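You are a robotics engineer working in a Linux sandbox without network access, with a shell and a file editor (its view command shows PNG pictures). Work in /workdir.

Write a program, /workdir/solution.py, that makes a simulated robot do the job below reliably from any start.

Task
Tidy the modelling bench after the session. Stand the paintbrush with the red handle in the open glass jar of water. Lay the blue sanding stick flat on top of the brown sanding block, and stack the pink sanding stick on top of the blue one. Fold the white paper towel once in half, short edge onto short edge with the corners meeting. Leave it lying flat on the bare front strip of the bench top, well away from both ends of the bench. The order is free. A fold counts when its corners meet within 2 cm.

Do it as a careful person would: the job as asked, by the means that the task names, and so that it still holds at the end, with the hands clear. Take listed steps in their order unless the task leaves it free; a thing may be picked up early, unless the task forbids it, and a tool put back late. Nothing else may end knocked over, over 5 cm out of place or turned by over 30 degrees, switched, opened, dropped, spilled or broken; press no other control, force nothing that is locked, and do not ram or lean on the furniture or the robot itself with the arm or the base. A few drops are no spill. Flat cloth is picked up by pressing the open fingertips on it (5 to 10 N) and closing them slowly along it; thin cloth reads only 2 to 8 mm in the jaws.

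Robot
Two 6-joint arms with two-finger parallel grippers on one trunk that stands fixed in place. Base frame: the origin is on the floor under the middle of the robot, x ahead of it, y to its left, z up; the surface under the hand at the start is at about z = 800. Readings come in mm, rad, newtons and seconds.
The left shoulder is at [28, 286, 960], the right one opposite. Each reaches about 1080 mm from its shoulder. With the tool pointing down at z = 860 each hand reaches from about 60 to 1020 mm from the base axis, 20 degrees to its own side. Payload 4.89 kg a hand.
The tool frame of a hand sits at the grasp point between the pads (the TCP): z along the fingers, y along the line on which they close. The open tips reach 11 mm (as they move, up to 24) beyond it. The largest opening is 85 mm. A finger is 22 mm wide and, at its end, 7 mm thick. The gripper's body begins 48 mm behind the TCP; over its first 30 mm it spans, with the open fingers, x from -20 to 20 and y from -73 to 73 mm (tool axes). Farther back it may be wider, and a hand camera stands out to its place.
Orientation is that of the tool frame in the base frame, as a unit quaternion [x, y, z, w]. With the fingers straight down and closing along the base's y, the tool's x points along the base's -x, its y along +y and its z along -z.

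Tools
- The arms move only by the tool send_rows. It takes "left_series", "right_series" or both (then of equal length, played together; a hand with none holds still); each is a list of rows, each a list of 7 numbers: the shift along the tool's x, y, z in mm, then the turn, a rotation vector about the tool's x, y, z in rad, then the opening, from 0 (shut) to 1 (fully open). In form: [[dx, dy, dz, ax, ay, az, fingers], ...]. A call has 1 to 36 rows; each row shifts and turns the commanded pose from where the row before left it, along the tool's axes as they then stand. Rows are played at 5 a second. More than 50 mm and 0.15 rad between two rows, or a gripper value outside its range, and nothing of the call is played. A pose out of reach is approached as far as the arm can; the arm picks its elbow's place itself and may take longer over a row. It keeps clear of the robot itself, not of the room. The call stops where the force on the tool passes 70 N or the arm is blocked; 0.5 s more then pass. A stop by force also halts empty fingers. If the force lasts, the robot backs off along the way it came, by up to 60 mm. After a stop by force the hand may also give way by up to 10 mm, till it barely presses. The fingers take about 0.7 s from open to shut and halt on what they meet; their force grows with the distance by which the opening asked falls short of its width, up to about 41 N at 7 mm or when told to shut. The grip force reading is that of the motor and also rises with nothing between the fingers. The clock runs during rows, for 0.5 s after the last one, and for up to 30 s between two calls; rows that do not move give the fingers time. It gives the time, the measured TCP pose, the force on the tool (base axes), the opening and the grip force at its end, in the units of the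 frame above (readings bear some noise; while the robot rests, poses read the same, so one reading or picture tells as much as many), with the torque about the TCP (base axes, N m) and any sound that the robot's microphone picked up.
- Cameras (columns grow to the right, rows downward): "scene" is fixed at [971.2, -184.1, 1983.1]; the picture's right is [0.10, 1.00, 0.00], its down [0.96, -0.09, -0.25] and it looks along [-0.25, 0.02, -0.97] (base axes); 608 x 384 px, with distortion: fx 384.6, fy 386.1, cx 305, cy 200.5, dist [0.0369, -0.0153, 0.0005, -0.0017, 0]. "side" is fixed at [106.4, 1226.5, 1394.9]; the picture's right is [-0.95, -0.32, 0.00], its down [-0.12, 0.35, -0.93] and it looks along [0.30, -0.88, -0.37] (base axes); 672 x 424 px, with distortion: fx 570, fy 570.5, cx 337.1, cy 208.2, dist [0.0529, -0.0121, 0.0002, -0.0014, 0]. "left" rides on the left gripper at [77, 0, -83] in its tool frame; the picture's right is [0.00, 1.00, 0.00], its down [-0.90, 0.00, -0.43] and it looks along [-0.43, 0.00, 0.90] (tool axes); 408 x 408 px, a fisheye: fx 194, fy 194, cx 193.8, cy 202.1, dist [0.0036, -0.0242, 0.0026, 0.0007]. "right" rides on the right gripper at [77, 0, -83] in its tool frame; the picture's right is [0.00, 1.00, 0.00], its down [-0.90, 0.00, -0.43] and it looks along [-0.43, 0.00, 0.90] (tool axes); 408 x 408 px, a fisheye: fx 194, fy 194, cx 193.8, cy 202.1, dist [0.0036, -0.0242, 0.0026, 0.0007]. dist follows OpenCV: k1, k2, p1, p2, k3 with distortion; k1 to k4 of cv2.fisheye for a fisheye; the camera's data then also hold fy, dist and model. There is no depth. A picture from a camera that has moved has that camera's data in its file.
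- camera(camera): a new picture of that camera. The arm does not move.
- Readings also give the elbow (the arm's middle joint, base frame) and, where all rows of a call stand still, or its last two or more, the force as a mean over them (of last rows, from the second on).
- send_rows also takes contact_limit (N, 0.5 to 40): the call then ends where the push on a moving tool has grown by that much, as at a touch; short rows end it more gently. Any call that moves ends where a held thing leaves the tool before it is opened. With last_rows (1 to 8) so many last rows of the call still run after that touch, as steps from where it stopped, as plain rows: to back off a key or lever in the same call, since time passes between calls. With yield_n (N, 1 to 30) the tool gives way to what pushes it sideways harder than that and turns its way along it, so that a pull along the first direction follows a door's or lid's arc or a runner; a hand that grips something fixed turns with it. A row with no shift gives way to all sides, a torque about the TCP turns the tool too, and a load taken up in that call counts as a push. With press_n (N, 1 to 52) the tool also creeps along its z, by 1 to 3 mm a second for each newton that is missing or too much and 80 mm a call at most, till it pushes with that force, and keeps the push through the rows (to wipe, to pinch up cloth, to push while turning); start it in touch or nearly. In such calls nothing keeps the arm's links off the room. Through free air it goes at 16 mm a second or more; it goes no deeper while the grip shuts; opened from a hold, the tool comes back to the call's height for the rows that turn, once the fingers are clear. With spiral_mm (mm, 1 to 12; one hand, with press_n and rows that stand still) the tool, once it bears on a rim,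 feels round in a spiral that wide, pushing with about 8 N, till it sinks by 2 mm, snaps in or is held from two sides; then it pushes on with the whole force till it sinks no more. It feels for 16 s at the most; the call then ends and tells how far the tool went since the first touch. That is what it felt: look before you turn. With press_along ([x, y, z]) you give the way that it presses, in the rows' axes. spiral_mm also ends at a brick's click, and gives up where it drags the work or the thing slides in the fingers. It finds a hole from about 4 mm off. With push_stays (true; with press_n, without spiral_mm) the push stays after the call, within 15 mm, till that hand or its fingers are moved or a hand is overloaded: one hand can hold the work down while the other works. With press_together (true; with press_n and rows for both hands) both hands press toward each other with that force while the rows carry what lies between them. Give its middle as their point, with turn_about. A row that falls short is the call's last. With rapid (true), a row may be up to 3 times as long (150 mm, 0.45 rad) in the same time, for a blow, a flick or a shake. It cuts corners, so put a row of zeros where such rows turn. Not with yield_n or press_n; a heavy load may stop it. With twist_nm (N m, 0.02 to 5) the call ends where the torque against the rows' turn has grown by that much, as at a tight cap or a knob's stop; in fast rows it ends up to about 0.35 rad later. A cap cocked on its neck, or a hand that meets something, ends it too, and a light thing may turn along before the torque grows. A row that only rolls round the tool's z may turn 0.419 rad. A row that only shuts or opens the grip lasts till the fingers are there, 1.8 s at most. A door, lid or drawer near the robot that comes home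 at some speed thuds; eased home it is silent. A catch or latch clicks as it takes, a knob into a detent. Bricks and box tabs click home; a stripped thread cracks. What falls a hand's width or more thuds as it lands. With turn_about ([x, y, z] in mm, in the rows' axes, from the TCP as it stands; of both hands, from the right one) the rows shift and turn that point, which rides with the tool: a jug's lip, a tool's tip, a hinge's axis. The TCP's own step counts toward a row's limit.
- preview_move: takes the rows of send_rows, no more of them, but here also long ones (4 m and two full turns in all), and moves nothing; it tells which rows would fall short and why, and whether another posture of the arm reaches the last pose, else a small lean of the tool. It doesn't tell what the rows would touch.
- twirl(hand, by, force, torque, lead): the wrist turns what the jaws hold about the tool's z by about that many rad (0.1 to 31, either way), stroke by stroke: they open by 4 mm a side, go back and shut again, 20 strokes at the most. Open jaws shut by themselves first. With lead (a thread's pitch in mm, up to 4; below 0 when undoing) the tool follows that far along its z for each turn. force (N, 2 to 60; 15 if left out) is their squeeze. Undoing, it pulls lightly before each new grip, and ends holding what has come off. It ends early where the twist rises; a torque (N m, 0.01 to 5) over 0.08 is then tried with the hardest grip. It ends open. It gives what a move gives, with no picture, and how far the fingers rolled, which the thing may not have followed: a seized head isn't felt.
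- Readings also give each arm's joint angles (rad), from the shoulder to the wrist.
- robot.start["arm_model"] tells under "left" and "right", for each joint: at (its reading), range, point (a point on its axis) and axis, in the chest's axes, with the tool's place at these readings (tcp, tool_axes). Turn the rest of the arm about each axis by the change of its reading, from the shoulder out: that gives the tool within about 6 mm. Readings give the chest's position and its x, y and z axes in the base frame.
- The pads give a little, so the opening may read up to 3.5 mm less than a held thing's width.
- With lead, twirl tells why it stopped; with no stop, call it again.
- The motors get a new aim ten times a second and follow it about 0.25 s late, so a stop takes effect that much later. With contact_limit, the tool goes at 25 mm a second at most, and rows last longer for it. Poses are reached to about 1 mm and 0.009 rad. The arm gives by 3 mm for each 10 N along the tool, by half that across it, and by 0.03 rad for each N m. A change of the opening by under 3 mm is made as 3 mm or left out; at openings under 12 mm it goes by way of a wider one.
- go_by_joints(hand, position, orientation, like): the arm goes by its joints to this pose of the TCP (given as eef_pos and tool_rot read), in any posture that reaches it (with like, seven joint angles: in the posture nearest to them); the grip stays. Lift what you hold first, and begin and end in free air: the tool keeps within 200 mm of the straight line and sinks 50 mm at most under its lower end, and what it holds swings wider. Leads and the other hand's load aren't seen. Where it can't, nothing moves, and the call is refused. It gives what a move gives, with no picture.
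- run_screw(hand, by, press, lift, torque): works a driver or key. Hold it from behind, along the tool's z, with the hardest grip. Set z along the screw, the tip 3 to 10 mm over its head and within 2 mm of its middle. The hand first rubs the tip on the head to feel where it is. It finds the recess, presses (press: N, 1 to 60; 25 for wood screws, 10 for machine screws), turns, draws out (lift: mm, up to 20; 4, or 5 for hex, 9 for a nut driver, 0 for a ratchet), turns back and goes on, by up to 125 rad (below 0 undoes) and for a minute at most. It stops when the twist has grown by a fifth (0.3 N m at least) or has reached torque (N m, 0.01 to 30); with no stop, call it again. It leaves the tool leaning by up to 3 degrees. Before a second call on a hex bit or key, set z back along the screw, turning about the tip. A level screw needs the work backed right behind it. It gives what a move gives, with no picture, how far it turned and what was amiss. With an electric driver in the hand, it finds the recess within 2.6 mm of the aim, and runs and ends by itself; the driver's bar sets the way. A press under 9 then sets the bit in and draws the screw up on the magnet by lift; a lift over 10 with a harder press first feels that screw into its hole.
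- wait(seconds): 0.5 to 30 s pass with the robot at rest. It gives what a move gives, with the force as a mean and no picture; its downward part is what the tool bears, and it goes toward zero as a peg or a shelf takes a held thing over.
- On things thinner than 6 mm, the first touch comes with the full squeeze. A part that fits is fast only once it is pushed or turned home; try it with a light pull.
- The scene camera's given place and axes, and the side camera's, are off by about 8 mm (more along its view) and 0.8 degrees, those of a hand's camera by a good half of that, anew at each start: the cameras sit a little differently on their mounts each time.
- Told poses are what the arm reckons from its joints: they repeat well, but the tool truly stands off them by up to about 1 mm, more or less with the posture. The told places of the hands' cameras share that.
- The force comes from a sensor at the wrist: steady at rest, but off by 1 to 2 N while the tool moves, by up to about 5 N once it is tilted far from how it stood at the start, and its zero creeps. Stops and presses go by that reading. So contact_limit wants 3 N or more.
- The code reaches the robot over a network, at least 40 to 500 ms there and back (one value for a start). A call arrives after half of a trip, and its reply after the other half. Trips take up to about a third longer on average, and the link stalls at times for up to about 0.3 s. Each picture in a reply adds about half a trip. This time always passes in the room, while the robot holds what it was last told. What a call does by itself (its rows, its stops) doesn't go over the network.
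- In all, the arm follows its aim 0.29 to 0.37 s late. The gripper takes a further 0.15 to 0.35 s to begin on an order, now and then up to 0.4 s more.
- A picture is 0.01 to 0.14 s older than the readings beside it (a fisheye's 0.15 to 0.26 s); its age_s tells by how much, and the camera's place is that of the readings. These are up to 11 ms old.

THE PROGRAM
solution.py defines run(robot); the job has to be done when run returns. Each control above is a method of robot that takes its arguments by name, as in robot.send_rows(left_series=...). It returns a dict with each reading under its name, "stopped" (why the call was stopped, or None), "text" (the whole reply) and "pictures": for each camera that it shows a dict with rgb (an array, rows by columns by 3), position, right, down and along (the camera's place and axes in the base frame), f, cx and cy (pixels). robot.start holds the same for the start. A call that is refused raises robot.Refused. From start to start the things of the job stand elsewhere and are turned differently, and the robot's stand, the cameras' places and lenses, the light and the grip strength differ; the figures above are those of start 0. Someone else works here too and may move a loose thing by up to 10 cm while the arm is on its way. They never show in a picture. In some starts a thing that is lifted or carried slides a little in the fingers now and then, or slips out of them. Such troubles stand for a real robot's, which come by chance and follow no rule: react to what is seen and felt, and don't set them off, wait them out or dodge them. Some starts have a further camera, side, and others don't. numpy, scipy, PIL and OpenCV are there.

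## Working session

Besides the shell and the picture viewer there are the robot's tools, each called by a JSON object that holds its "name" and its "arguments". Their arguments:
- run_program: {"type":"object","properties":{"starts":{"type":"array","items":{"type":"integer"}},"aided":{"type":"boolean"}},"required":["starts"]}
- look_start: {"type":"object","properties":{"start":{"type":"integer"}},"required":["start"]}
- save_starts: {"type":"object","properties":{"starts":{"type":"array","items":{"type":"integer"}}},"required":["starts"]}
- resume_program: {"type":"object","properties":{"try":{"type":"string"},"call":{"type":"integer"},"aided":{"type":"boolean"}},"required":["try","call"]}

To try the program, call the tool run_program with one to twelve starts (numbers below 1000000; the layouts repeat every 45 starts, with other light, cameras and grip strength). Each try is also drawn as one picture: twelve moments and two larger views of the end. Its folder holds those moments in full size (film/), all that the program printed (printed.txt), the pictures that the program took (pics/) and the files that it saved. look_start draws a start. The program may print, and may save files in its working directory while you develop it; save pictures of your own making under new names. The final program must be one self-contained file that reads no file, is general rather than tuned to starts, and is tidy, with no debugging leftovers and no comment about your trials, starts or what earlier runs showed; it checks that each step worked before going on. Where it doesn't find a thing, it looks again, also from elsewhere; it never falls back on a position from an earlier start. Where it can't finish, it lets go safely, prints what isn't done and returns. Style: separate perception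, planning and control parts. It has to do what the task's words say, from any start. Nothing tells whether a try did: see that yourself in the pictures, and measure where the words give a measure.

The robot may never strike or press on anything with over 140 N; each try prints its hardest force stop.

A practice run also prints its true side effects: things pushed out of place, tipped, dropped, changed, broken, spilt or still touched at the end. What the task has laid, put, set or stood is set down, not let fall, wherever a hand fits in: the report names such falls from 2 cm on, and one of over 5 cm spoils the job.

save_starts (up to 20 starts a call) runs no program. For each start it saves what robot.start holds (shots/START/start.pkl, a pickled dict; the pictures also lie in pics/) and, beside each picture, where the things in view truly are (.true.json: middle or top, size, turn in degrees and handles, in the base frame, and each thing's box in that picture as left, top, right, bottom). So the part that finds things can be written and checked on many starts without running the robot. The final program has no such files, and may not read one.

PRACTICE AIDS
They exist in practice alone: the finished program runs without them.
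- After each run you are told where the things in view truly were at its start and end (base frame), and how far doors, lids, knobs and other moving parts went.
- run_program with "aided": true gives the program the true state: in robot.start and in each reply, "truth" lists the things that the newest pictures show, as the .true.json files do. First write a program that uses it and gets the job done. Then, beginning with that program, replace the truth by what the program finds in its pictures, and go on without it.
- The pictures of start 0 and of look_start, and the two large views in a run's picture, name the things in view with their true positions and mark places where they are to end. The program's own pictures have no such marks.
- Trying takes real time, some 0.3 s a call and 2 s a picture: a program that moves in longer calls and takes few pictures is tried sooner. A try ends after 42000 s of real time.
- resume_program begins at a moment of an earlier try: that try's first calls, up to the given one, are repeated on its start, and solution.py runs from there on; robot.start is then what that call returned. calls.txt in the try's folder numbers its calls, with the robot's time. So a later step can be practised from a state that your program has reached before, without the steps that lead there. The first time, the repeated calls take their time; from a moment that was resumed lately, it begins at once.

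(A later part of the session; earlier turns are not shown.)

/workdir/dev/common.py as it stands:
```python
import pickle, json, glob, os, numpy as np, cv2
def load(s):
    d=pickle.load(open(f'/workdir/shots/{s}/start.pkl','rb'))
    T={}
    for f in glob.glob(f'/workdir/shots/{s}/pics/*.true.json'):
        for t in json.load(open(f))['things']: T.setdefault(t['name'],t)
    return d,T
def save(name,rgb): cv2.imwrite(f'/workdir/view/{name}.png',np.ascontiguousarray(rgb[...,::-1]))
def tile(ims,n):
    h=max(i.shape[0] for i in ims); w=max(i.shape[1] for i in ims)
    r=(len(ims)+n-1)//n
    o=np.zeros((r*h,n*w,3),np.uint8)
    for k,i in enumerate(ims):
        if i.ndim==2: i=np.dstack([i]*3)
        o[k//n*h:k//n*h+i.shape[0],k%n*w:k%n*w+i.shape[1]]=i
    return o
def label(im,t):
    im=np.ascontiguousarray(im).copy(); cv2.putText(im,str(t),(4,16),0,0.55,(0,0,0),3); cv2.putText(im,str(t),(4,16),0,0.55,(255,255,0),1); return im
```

View /workdir/view/scenes0.png

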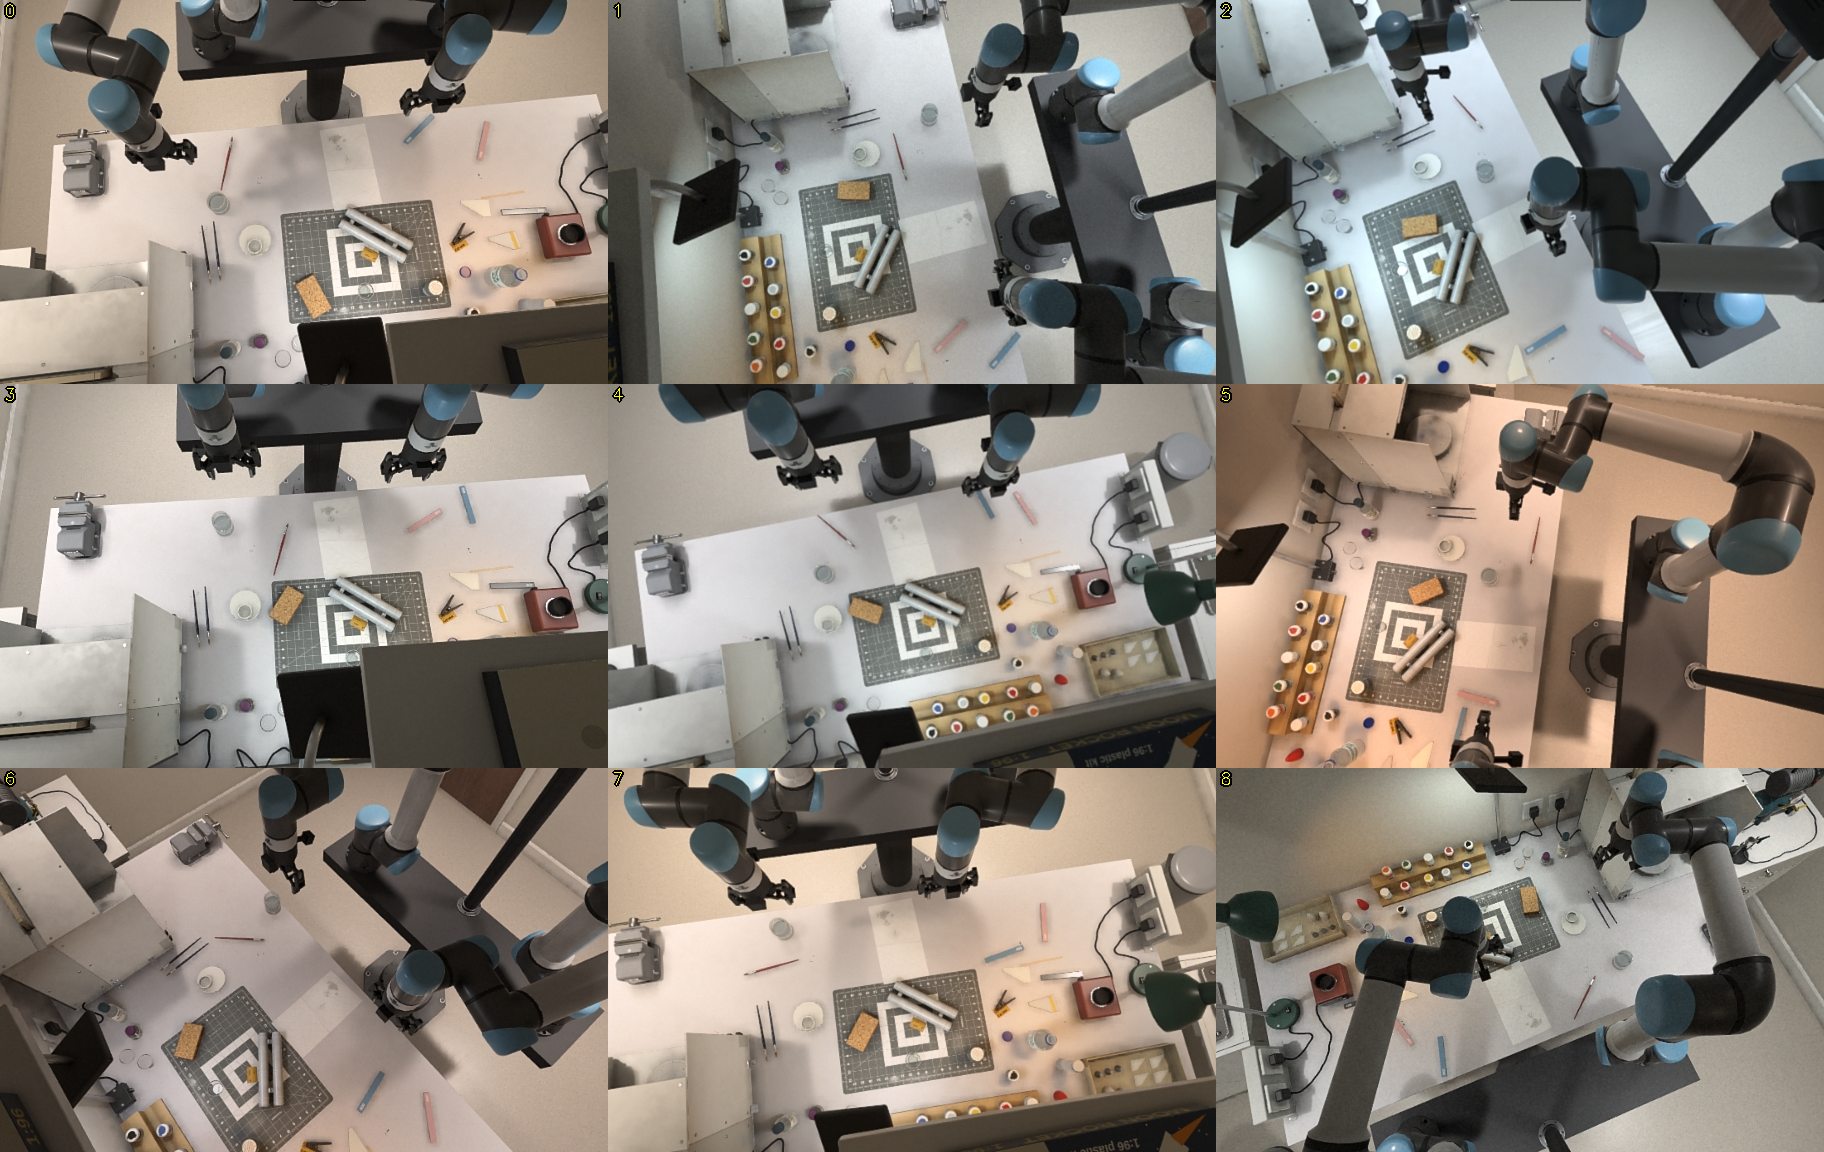

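View /workdir/view/scenes1.png

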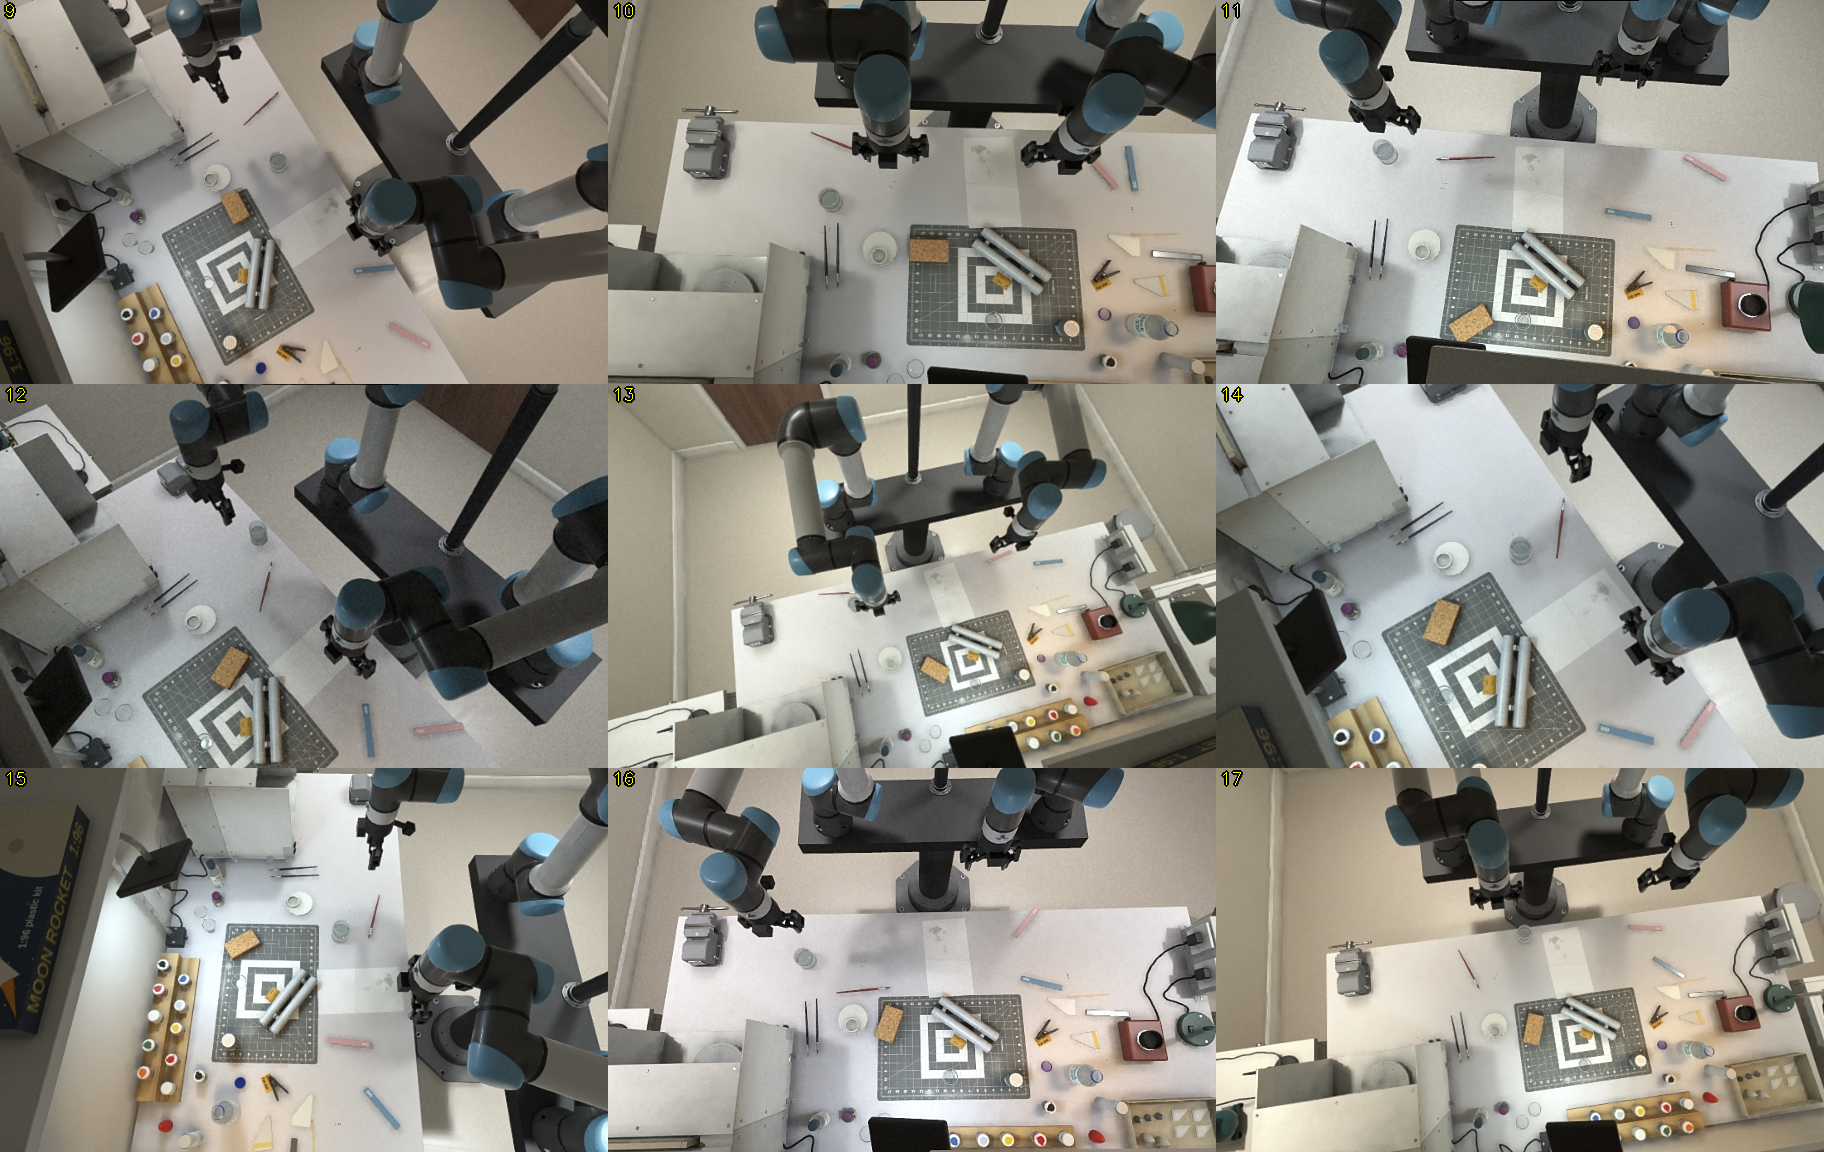

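```bash
cd /workdir/dev && python3 -c "
from common import *
save('sides',tile([label(load(s)[0]['pictures']['side']['rgb'],s) for s in [0,1,2,8,10,26]],3))
save('hands',tile([label(cv2.resize(load(s)[0]['pictures'][h]['rgb'],None,fx=1.1,fy=1.1),s) for s in [0,1,2,8,10,26] for h in ['right','left']],4))
seen={}
for s in range(45):
    d,T=load(s)
    o=np.array(T['bench front']['top']); o[2]=0
    for n,t in T.items():
        if n not in seen:
            seen[n]=1
            t=dict(t); t.pop('box',0)
            if 'centre' in t: t['centre']=(np.array(t['centre'])-o).tolist()
            print(s,t)
for s in range(0,60,3):
    d,T=load(s)
    print(s,d['left_eef_pos'],d['right_eef_pos'],d['left_tool_rot'],d['chest position'],[ (c,p['rgb'].shape[:2],p['f'],p['model']) for c,p in d['pictures'].items()])
"
```

```text
0 {'name': 'wide brush', 'centre': [-25.0, -349.0, 804.0], 'size': [187.0, 8.0, 8.0], 'yaw': 165.0, 'tilt': 1, 'foot_top_z': [798.0, 810.0]}
0 {'name': 'rinse jar', 'centre': [116.0, -376.0, 837.0], 'size': [60.0, 60.0, 74.0], 'yaw': -100.0, 'tilt': 0, 'foot_top_z': [800.0, 874.0]}
0 {'name': 'medium sanding stick', 'centre': [-78.0, 295.0, 804.0], 'size': [140.0, 19.0, 8.0], 'yaw': 130.0, 'tilt': 0, 'foot_top_z': [800.0, 808.0]}
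0 {'name': 'coarse sanding block', 'centre': [422.0, -113.0, 817.0], 'size': [110.0, 62.0, 30.0], 'yaw': -157.0, 'tilt': 0, 'foot_top_z': [802.0, 832.0]}
0 {'name': 'fine sanding stick', 'centre': [-17.0, 497.0, 804.0], 'size': [140.0, 19.0, 8.0], 'yaw': 157.0, 'tilt': 0, 'foot_top_z': [800.0, 808.0]}
0 {'name': 'paper towel', 'centre': [25.0, 50.0, 801.0], 'corners': [[714.0, -69.0, 804.0], [705.0, 86.0, 800.0], [426.0, 69.0, 803.0], [436.0, -86.0, 803.0]], 'top_z': 804.0, 'own_corners': [[436.0, -86.0, 803.0], [714.0, -69.0, 804.0], [705.0, 86.0, 800.0], [426.0, 69.0, 803.0]], 'lies_open': 1.0}
0 {'name': 'bench front', 'top': [545.0, -50.0, 800.0], 'size': [1200.0, 260.0], 'yaw': -90.0}
0 {'name': 'booth fan switch', 'centre': [259.0, -486.0, 831.0], 'moves': 'turns', 'axis': [0.0, 1.0, 0.0], 'pivot': [808.0, -536.0, 832.0], 'now': -13.0, 'shut_open': [-13.0, 13.0]}
0 {'name': 'booth light switch', 'centre': [259.0, -514.0, 831.0], 'moves': 'turns', 'axis': [0.0, 1.0, 0.0], 'pivot': [808.0, -564.0, 832.0], 'now': -13.0, 'shut_open': [-13.0, 13.0]}
0 {'name': 'round brush', 'centre': [256.0, -394.0, 804.0], 'size': [187.0, 8.0, 8.0], 'yaw': 4.0, 'tilt': 23, 'foot_top_z': [797.0, 811.0]}
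0 {'name': 'fine brush', 'centre': [265.0, -427.0, 804.0], 'size': [187.0, 8.0, 8.0], 'yaw': 7.0, 'tilt': 22, 'foot_top_z': [797.0, 811.0]}
0 {'name': 'display base', 'centre': [235.0, -275.0, 810.0], 'size': [100.0, 100.0, 20.0], 'yaw': -90.0, 'tilt': 0, 'foot_top_z': [800.0, 820.0]}
0 {'name': 'twin booster model', 'centre': [258.0, 97.0, 818.0], 'size': [222.0, 75.0, 33.0], 'yaw': -126.0, 'tilt': 0, 'foot_top_z': [802.0, 835.0]}
0 {'name': 'unpainted model wing', 'centre': [205.0, 425.0, 802.0], 'size': [90.0, 56.0, 4.0], 'yaw': -95.0, 'tilt': 0, 'foot_top_z': [800.0, 804.0]}
0 {'name': 'black clamp handle', 'centre': [280.0, 355.0, 807.0], 'moves': 'turns', 'axis': [0.01, 0.0, -1.0], 'pivot': [835.0, 307.0, 807.0], 'now': -0.0, 'shut_open': [0.0, 40.0]}
0 {'name': 'spring clamp', 'centre': [292.0, 367.0, 807.0], 'size': [74.0, 28.0, 13.0], 'yaw': -52.0, 'tilt': 0, 'foot_top_z': [800.0, 813.0]}
2 {'name': 'thinner cap', 'centre': [540.0, -355.0, 918.0], 'size': [28.0, 28.0, 16.0], 'yaw': -80.0, 'tilt': 0, 'foot_top_z': [910.0, 926.0]}
2 {'name': 'cement brush cap', 'centre': [530.0, -275.0, 831.0], 'size': [30.0, 30.0, 47.0], 'yaw': -98.0, 'tilt': 0, 'foot_top_z': [807.0, 854.0]}
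3 {'name': 'curled sandpaper', 'centre': [315.0, 73.0, 804.0], 'corners': [[887.0, 35.0, 802.0], [860.0, 52.0, 802.0], [834.0, 12.0, 802.0], [861.0, -6.0, 802.0]], 'top_z': 807.0, 'own_corners': [[860.0, 52.0, 802.0], [834.0, 12.0, 802.0], [861.0, -6.0, 802.0], [887.0, 35.0, 802.0]], 'lies_open': 1.0}
4 {'name': 'stirring stick', 'centre': [170.0, 520.0, 801.0], 'size': [140.0, 6.0, 2.0], 'yaw': -87.0, 'tilt': 0, 'foot_top_z': [800.0, 802.0]}
4 {'name': 'flat sandpaper', 'centre': [311.0, 351.0, 800.0], 'corners': [[932.0, 236.0, 800.0], [910.0, 281.0, 800.0], [879.0, 266.0, 800.0], [901.0, 221.0, 800.0]], 'top_z': 800.0, 'own_corners': [[879.0, 266.0, 800.0], [901.0, 221.0, 800.0], [932.0, 236.0, 800.0], [910.0, 281.0, 800.0]], 'lies_open': 1.0}
8 {'name': 'thinner bottle', 'centre': [540.0, -355.0, 861.0], 'size': [44.0, 44.0, 123.0], 'yaw': -80.0, 'tilt': 0, 'foot_top_z': [800.0, 923.0]}
10 {'name': 'cutting mat', 'centre': [327.0, 51.0, 801.0], 'size': [484.0, 331.0, 2.0], 'yaw': -90.0, 'tilt': 0, 'foot_top_z': [800.0, 802.0]}
30 {'name': 'primer jar lid', 'centre': [433.0, 236.0, 853.0], 'size': [46.0, 46.0, 20.0], 'yaw': -73.0, 'tilt': 0, 'foot_top_z': [843.0, 864.0]}
30 {'name': 'primer jar', 'centre': [433.0, 236.0, 830.0], 'size': [44.0, 44.0, 57.0], 'yaw': -73.0, 'tilt': 0, 'foot_top_z': [802.0, 859.0]}
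0 [534.1, 167.1, 1087.6] [623.0, -474.7, 1119.1] [0.0, 1.0, 0.0, -0.001] [-0.0, -0.0, 960.1] [('scene', (384, 608), 384.6, 'radial'), ('right', (408, 408), 194.0, 'fisheye'), ('left', (408, 408), 194.0, 'fisheye'), ('side', (424, 672), 570.0, 'radial')]
3 [542.6, 138.7, 1099.8] [535.7, -295.7, 1154.1] [0.001, 1.0, 0.0, -0.001] [-0.0, -0.1, 960.1] [('scene', (384, 608), 367.3, 'radial'), ('right', (408, 408), 194.0, 'fisheye'), ('left', (408, 408), 194.0, 'fisheye'), ('side', (424, 672), 501.3, 'radial')]
6 [545.6, 128.7, 1113.4] [518.8, -319.8, 1167.2] [0.0, 1.0, -0.001, 0.001] [0.2, -0.0, 959.9] [('scene', (384, 608), 367.6, 'radial'), ('right', (408, 408), 194.0, 'fisheye'), ('left', (408, 408), 194.0, 'fisheye'), ('side', (424, 672), 471.4, 'radial')]
9 [459.4, 117.0, 1192.9] [589.8, -444.3, 1112.9] [0.0, 1.0, 0.0, 0.0] [-0.0, 0.0, 960.0] [('scene', (384, 608), 367.2, 'radial'), ('right', (408, 408), 194.0, 'fisheye'), ('left', (408, 408), 194.0, 'fisheye'), ('side', (424, 672), 481.9, 'radial')]
12 [550.6, 105.8, 1118.9] [549.0, -379.6, 1151.6] [0.0, 1.0, 0.0, 0.0] [0.1, 0.2, 960.0] [('scene', (384, 608), 406.2, 'radial'), ('right', (408, 408), 194.0, 'fisheye'), ('left', (408, 408), 194.0, 'fisheye'), ('side', (424, 672), 468.9, 'radial')]
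15 [547.0, 122.9, 1146.5] [616.1, -314.6, 1102.9] [0.001, 1.0, 0.0, 0.0] [0.2, 0.1, 960.2] [('scene', (384, 608), 365.9, 'radial'), ('right', (408, 408), 194.0, 'fisheye'), ('left', (408, 408), 194.0, 'fisheye'), ('side', (424, 672), 541.2, 'radial')]
18 [536.0, 163.9, 1160.0] [538.0, -294.4, 1096.4] [0.0, 1.0, 0.0, 0.0] [-0.0, -0.2, 960.1] [('scene', (384, 608), 462.0, 'radial'), ('right', (408, 408), 194.0, 'fisheye'), ('left', (408, 408), 194.0, 'fisheye'), ('side', (424, 672), 482.2, 'radial')]
21 [521.5, 205.9, 1163.0] [524.9, -300.7, 1120.5] [0.0, 1.0, 0.0, 0.0] [0.1, -0.1, 960.1] [('scene', (384, 608), 432.4, 'radial'), ('right', (408, 408), 194.0, 'fisheye'), ('left', (408, 408), 194.0, 'fisheye'), ('side', (424, 672), 529.4, 'radial')]
24 [548.8, 116.0, 1120.3] [548.5, -420.0, 1190.3] [0.0, 1.0, 0.0, 0.001] [0.0, -0.1, 960.0] [('scene', (384, 608), 433.5, 'radial'), ('right', (408, 408), 194.0, 'fisheye'), ('left', (408, 408), 194.0, 'fisheye'), ('side', (424, 672), 513.0, 'radial')]
27 [471.3, 48.1, 1137.4] [600.1, -482.8, 1114.9] [0.001, 1.0, 0.0, -0.001] [-0.0, -0.0, 960.0] [('scene', (384, 608), 408.3, 'radial'), ('right', (408, 408), 194.0, 'fisheye'), ('left', (408, 408), 194.0, 'fisheye'), ('side', (424, 672), 481.5, 'radial')]
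30 [524.1, 199.5, 1091.5] [483.8, -283.7, 1168.6] [0.0, 1.0, 0.0, 0.0] [-0.0, -0.1, 959.8] [('scene', (384, 608), 283.7, 'radial'), ('right', (408, 408), 194.0, 'fisheye'), ('left', (408, 408), 194.0, 'fisheye'), ('side', (424, 672), 570.0, 'radial')]
33 [463.6, 100.3, 1186.7] [480.1, -365.4, 1169.6] [0.0, 1.0, 0.0, 0.0] [0.0, -0.1, 959.9] [('scene', (384, 608), 294.8, 'radial'), ('right', (408, 408), 194.0, 'fisheye'), ('left', (408, 408), 194.0, 'fisheye'), ('side', (424, 672), 469.0, 'radial')]
36 [551.3, 102.1, 1116.5] [539.1, -311.6, 1133.1] [0.0, 1.0, 0.0, 0.0] [0.2, -0.1, 960.0] [('scene', (384, 608), 470.6, 'radial'), ('right', (408, 408), 194.0, 'fisheye'), ('left', (408, 408), 194.0, 'fisheye'), ('side', (424, 672), 534.5, 'radial')]
39 [467.9, 74.4, 1190.3] [474.3, -410.2, 1158.2] [0.0, 1.0, 0.0, 0.001] [-0.0, -0.0, 960.0] [('scene', (384, 608), 319.2, 'radial'), ('right', (408, 408), 194.0, 'fisheye'), ('left', (408, 408), 194.0, 'fisheye'), ('side', (424, 672), 432.0, 'radial')]
42 [472.7, 41.1, 1144.1] [523.5, -402.6, 1187.6] [0.001, 1.0, 0.0, 0.001] [0.2, 0.1, 960.0] [('scene', (384, 608), 283.7, 'radial'), ('right', (408, 408), 194.0, 'fisheye'), ('left', (408, 408), 194.0, 'fisheye'), ('side', (424, 672), 480.5, 'radial')]
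45 [530.7, 180.4, 1166.0] [509.7, -338.4, 1160.9] [0.0, 1.0, 0.0, 0.0] [-0.2, 0.1, 959.9] [('scene', (384, 608), 449.7, 'radial'), ('right', (408, 408), 194.0, 'fisheye'), ('left', (408, 408), 194.0, 'fisheye'), ('side', (424, 672), 480.2, 'radial')]
48 [542.2, 140.1, 1144.0] [514.5, -311.3, 1125.8] [0.001, 1.0, 0.002, -0.001] [0.0, -0.2, 960.1] [('scene', (384, 608), 358.1, 'radial'), ('right', (408, 408), 194.0, 'fisheye'), ('left', (408, 408), 194.0, 'fisheye'), ('side', (424, 672), 504.1, 'radial')]
51 [539.8, 151.3, 1145.2] [477.4, -293.0, 1129.1] [0.0, 1.0, 0.0, 0.0] [-0.0, -0.0, 960.1] [('scene', (384, 608), 450.2, 'radial'), ('right', (408, 408), 194.0, 'fisheye'), ('left', (408, 408), 194.0, 'fisheye'), ('side', (424, 672), 477.9, 'radial')]
54 [544.3, 132.3, 1131.2] [636.3, -428.0, 1122.8] [0.0, 1.0, 0.0, -0.001] [0.2, -0.2, 960.0] [('scene', (384, 608), 352.6, 'radial'), ('right', (408, 408), 194.0, 'fisheye'), ('left', (408, 408), 194.0, 'fisheye'), ('side', (424, 672), 482.6, 'radial')]
57 [555.6, 75.5, 1115.9] [494.9, -262.7, 1123.5] [0.0, 1.0, 0.0, 0.0] [-0.1, 0.1, 960.0] [('scene', (384, 608), 365.0, 'radial'), ('right', (408, 408), 194.0, 'fisheye'), ('left', (408, 408), 194.0, 'fisheye'), ('side', (424, 672), 436.7, 'radial')]
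```

View /workdir/view/sides.png

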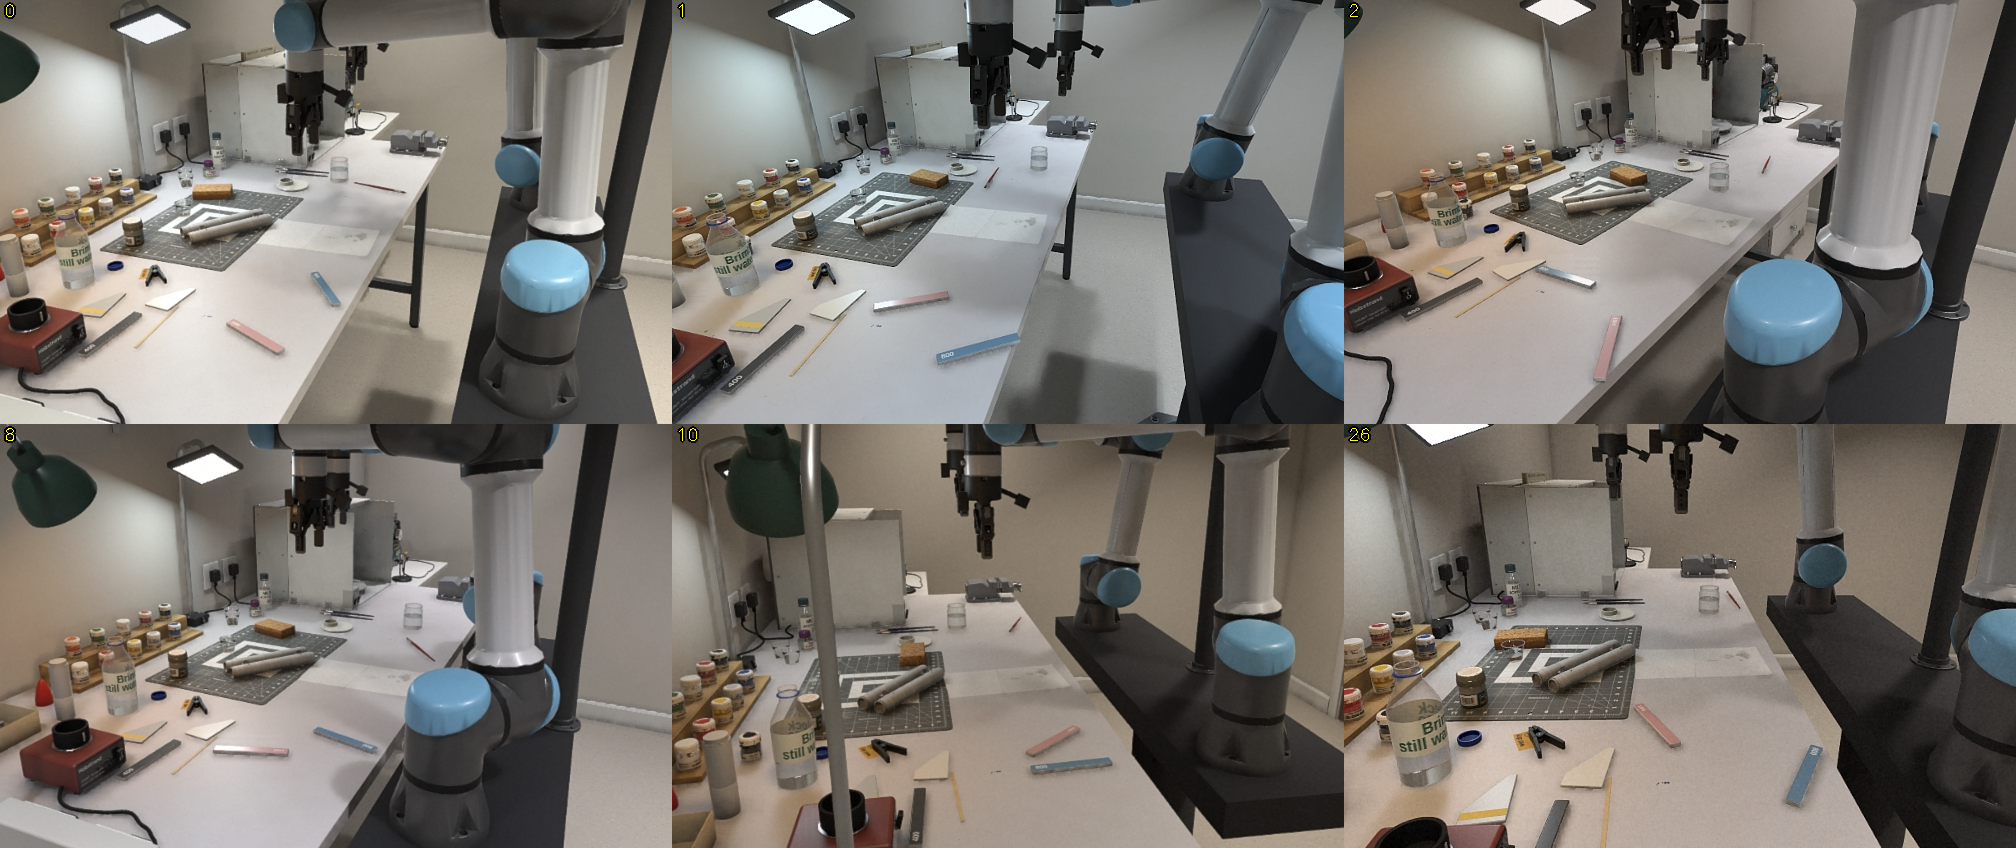

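View /workdir/view/hands.png

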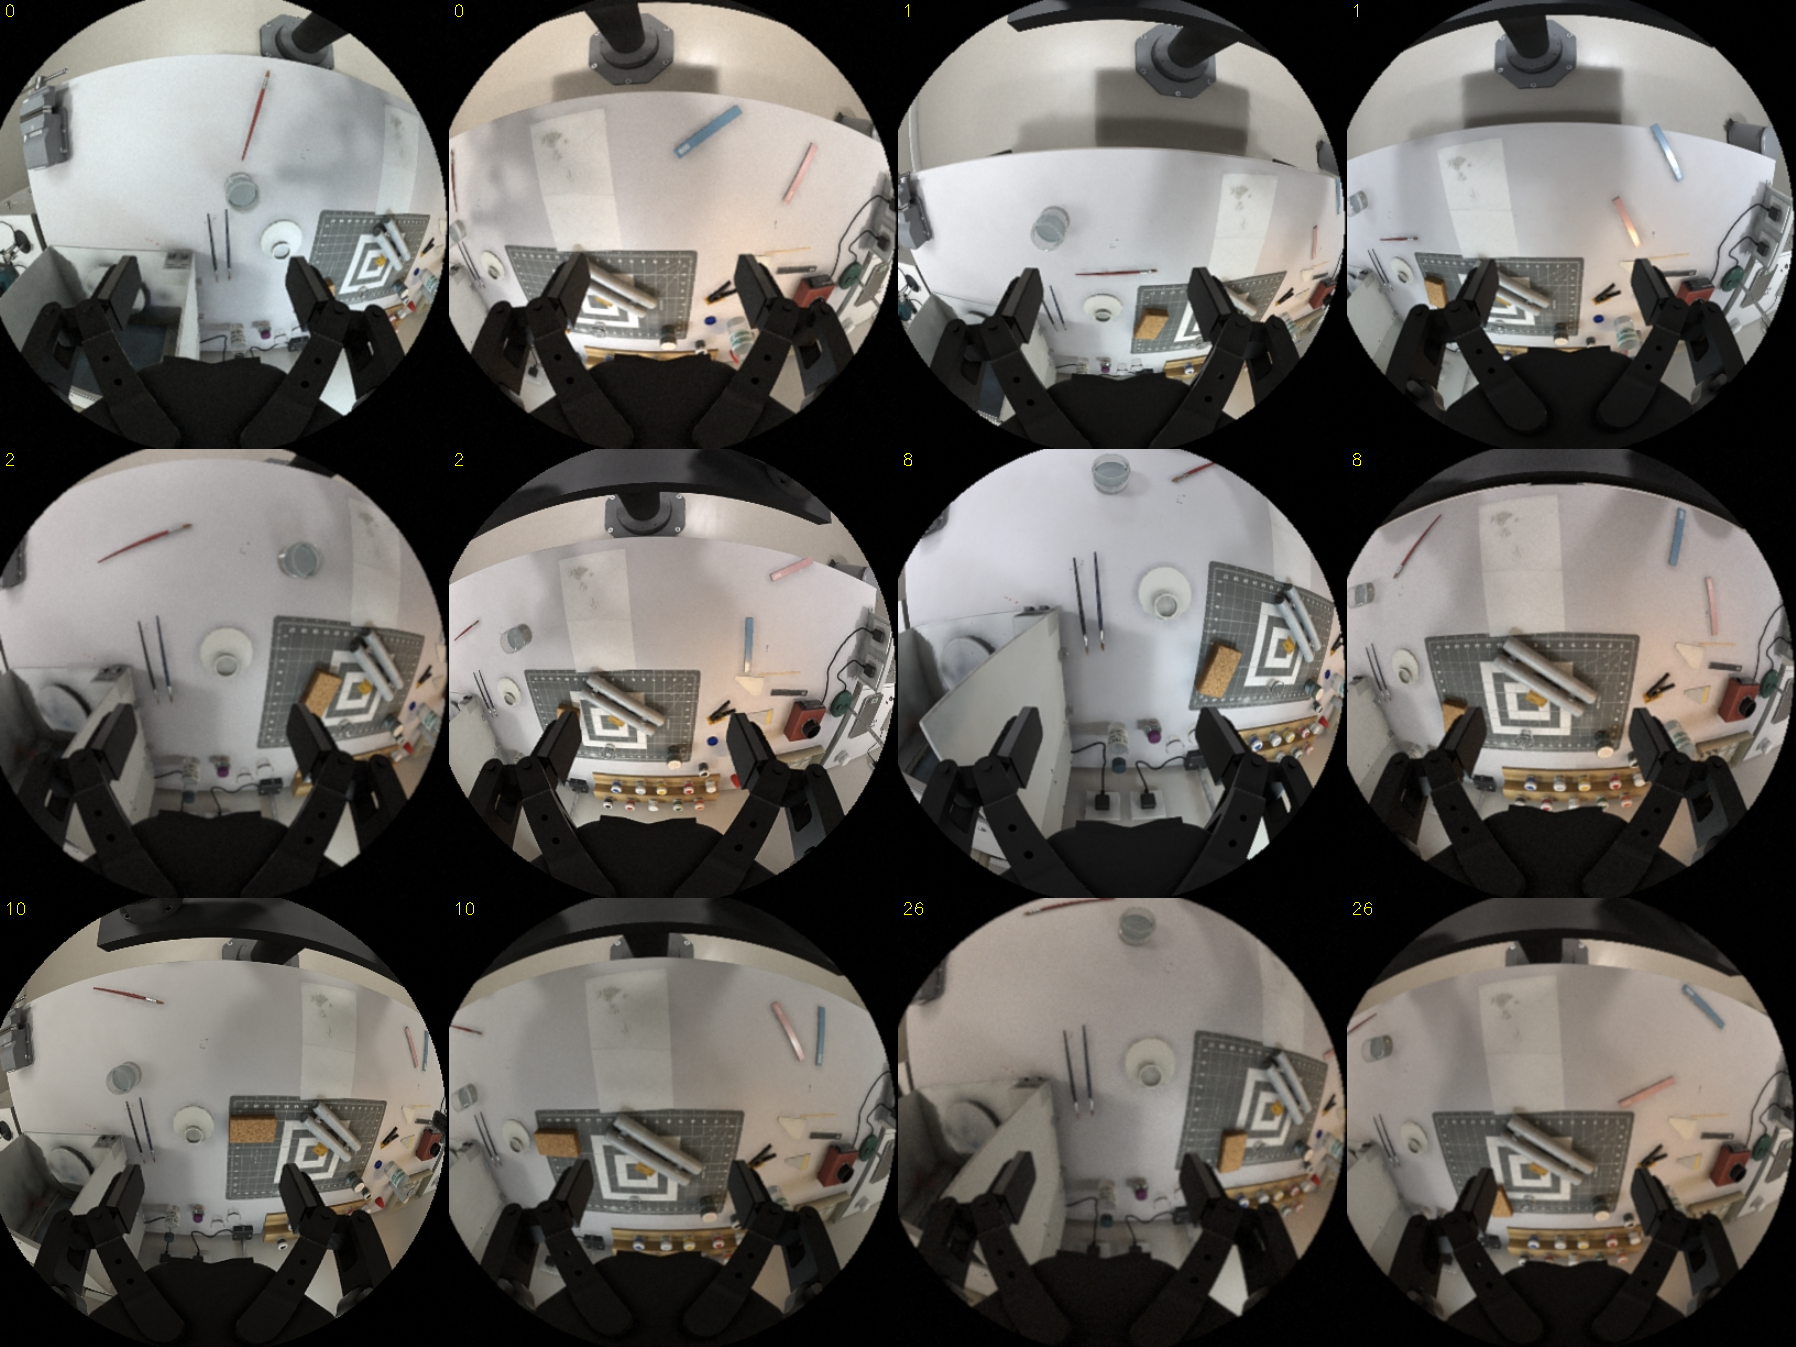

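```bash
cd /workdir/dev && cat > geo.py <<'EOF'
import numpy as np, cv2
class View:
    def __init__(s,p):
        s.rgb=np.asarray(p['rgb']) if 'rgb' in p else None; s.pos=np.array(p['position'],float)
        s.R=np.array([p['right'],p['down'],p['along']],float)
        s.f=np.array([p['f'],p.get('fy',p['f'])]); s.c=np.array([p['cx'],p['cy']]); s.k=np.array(p.get('dist',[0]*5),float); s.fish=p.get('model')=='fisheye'
    def project(s,P):
        q=(np.asarray(P,float)-s.pos)@s.R.T
        if s.fish:
            r=np.hypot(q[...,0],q[...,1])+1e-9; t=np.arctan2(r,q[...,2]); t2=t*t; k=s.k
            d=t*(1+t2*(k[0]+t2*(k[1]+t2*(k[2]+t2*k[3]))))/r
            return q[...,:2]*d[...,None]*s.f+s.c
        z=np.maximum(q[...,2],1e-3); x=q[...,0]/z; y=q[...,1]/z; r2=np.minimum(x*x+y*y,2.5); k1,k2,p1,p2,k3=s.k
        g=1+r2*(k1+r2*(k2+r2*k3))
        return np.stack([x*g+2*p1*x*y+p2*(r2+2*x*x),y*g+p1*(r2+2*y*y)+2*p2*x*y],-1)*s.f+s.c
    def ray(s,uv):
        uv=np.asarray(uv,float).reshape(-1,1,2); K=np.array([[s.f[0],0,s.c[0]],[0,s.f[1],s.c[1]],[0,0,1]])
        n=(cv2.fisheye.undistortPoints(uv,K,s.k) if s.fish else cv2.undistortPoints(uv,K,s.k)).reshape(-1,2)
        d=np.c_[n,np.ones(len(n))]@s.R
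        return d/np.linalg.norm(d,axis=1,keepdims=True)
    def hit(s,uv,z):
        d=s.ray(uv); return s.pos+d*((z-s.pos[2])/d[:,2])[:,None]
    def top(s,x0,x1,y0,y1,z,res):
        # picture: up = +x, left = +y
        X,Y=np.meshgrid(np.arange(x1,x0,-res),np.arange(y1,y0,-res),indexing='ij')
        uv=s.project(np.stack([X,Y,np.full_like(X,z,dtype=float)],-1)).astype(np.float32)
        return cv2.remap(s.rgb,uv[...,0],uv[...,1],cv2.INTER_CUBIC)
def tri(rays):
    A=np.zeros((3,3)); b=np.zeros(3)
    for o,d in rays:
        M=np.eye(3)-np.outer(d,d); A+=M; b+=M@o
    p=np.linalg.solve(A,b); return p,[round(float(np.linalg.norm(np.cross(p-o,d))),1) for o,d in rays]
EOF
python3 -c "
from common import *; from geo import *
def ray(s,c,uv):
    d,T=load(s); v=View(d['pictures'][c]); o=np.array(T['bench front']['top']); o[2]=0
    return v.pos-o, v.ray(uv)[0]
print('lamp centre',tri([ray(0,'side',(152,25)),ray(8,'side',(205,40)),ray(1,'scene',(100,203)),ray(2,'scene',(45,205)),ray(9,'scene',(76,263)),ray(15,'scene',(154,100))]))
ims=[]
for s in [0,4,10]:
    d,T=load(s); o=T['bench front']['top']
    ims.append(View(d['pictures']['scene']).top(o[0]-200,o[0]+650,o[1]-950,o[1]+950,800,2.))
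save('top',tile(ims,1))
save('big',tile([cv2.resize(load(s)[0]['pictures'][c]['rgb'],None,fx=1.4,fy=1.4,interpolation=cv2.INTER_CUBIC) for s,c in [(2,'side'),(26,'side'),(2,'scene'),(10,'scene')]],2))
"
```

```text
lamp centre (array([ 537.06571567,  -61.08735801, 1284.5917332 ]), [11.0, 18.3, 28.1, 12.9, 13.6, 17.2])
```

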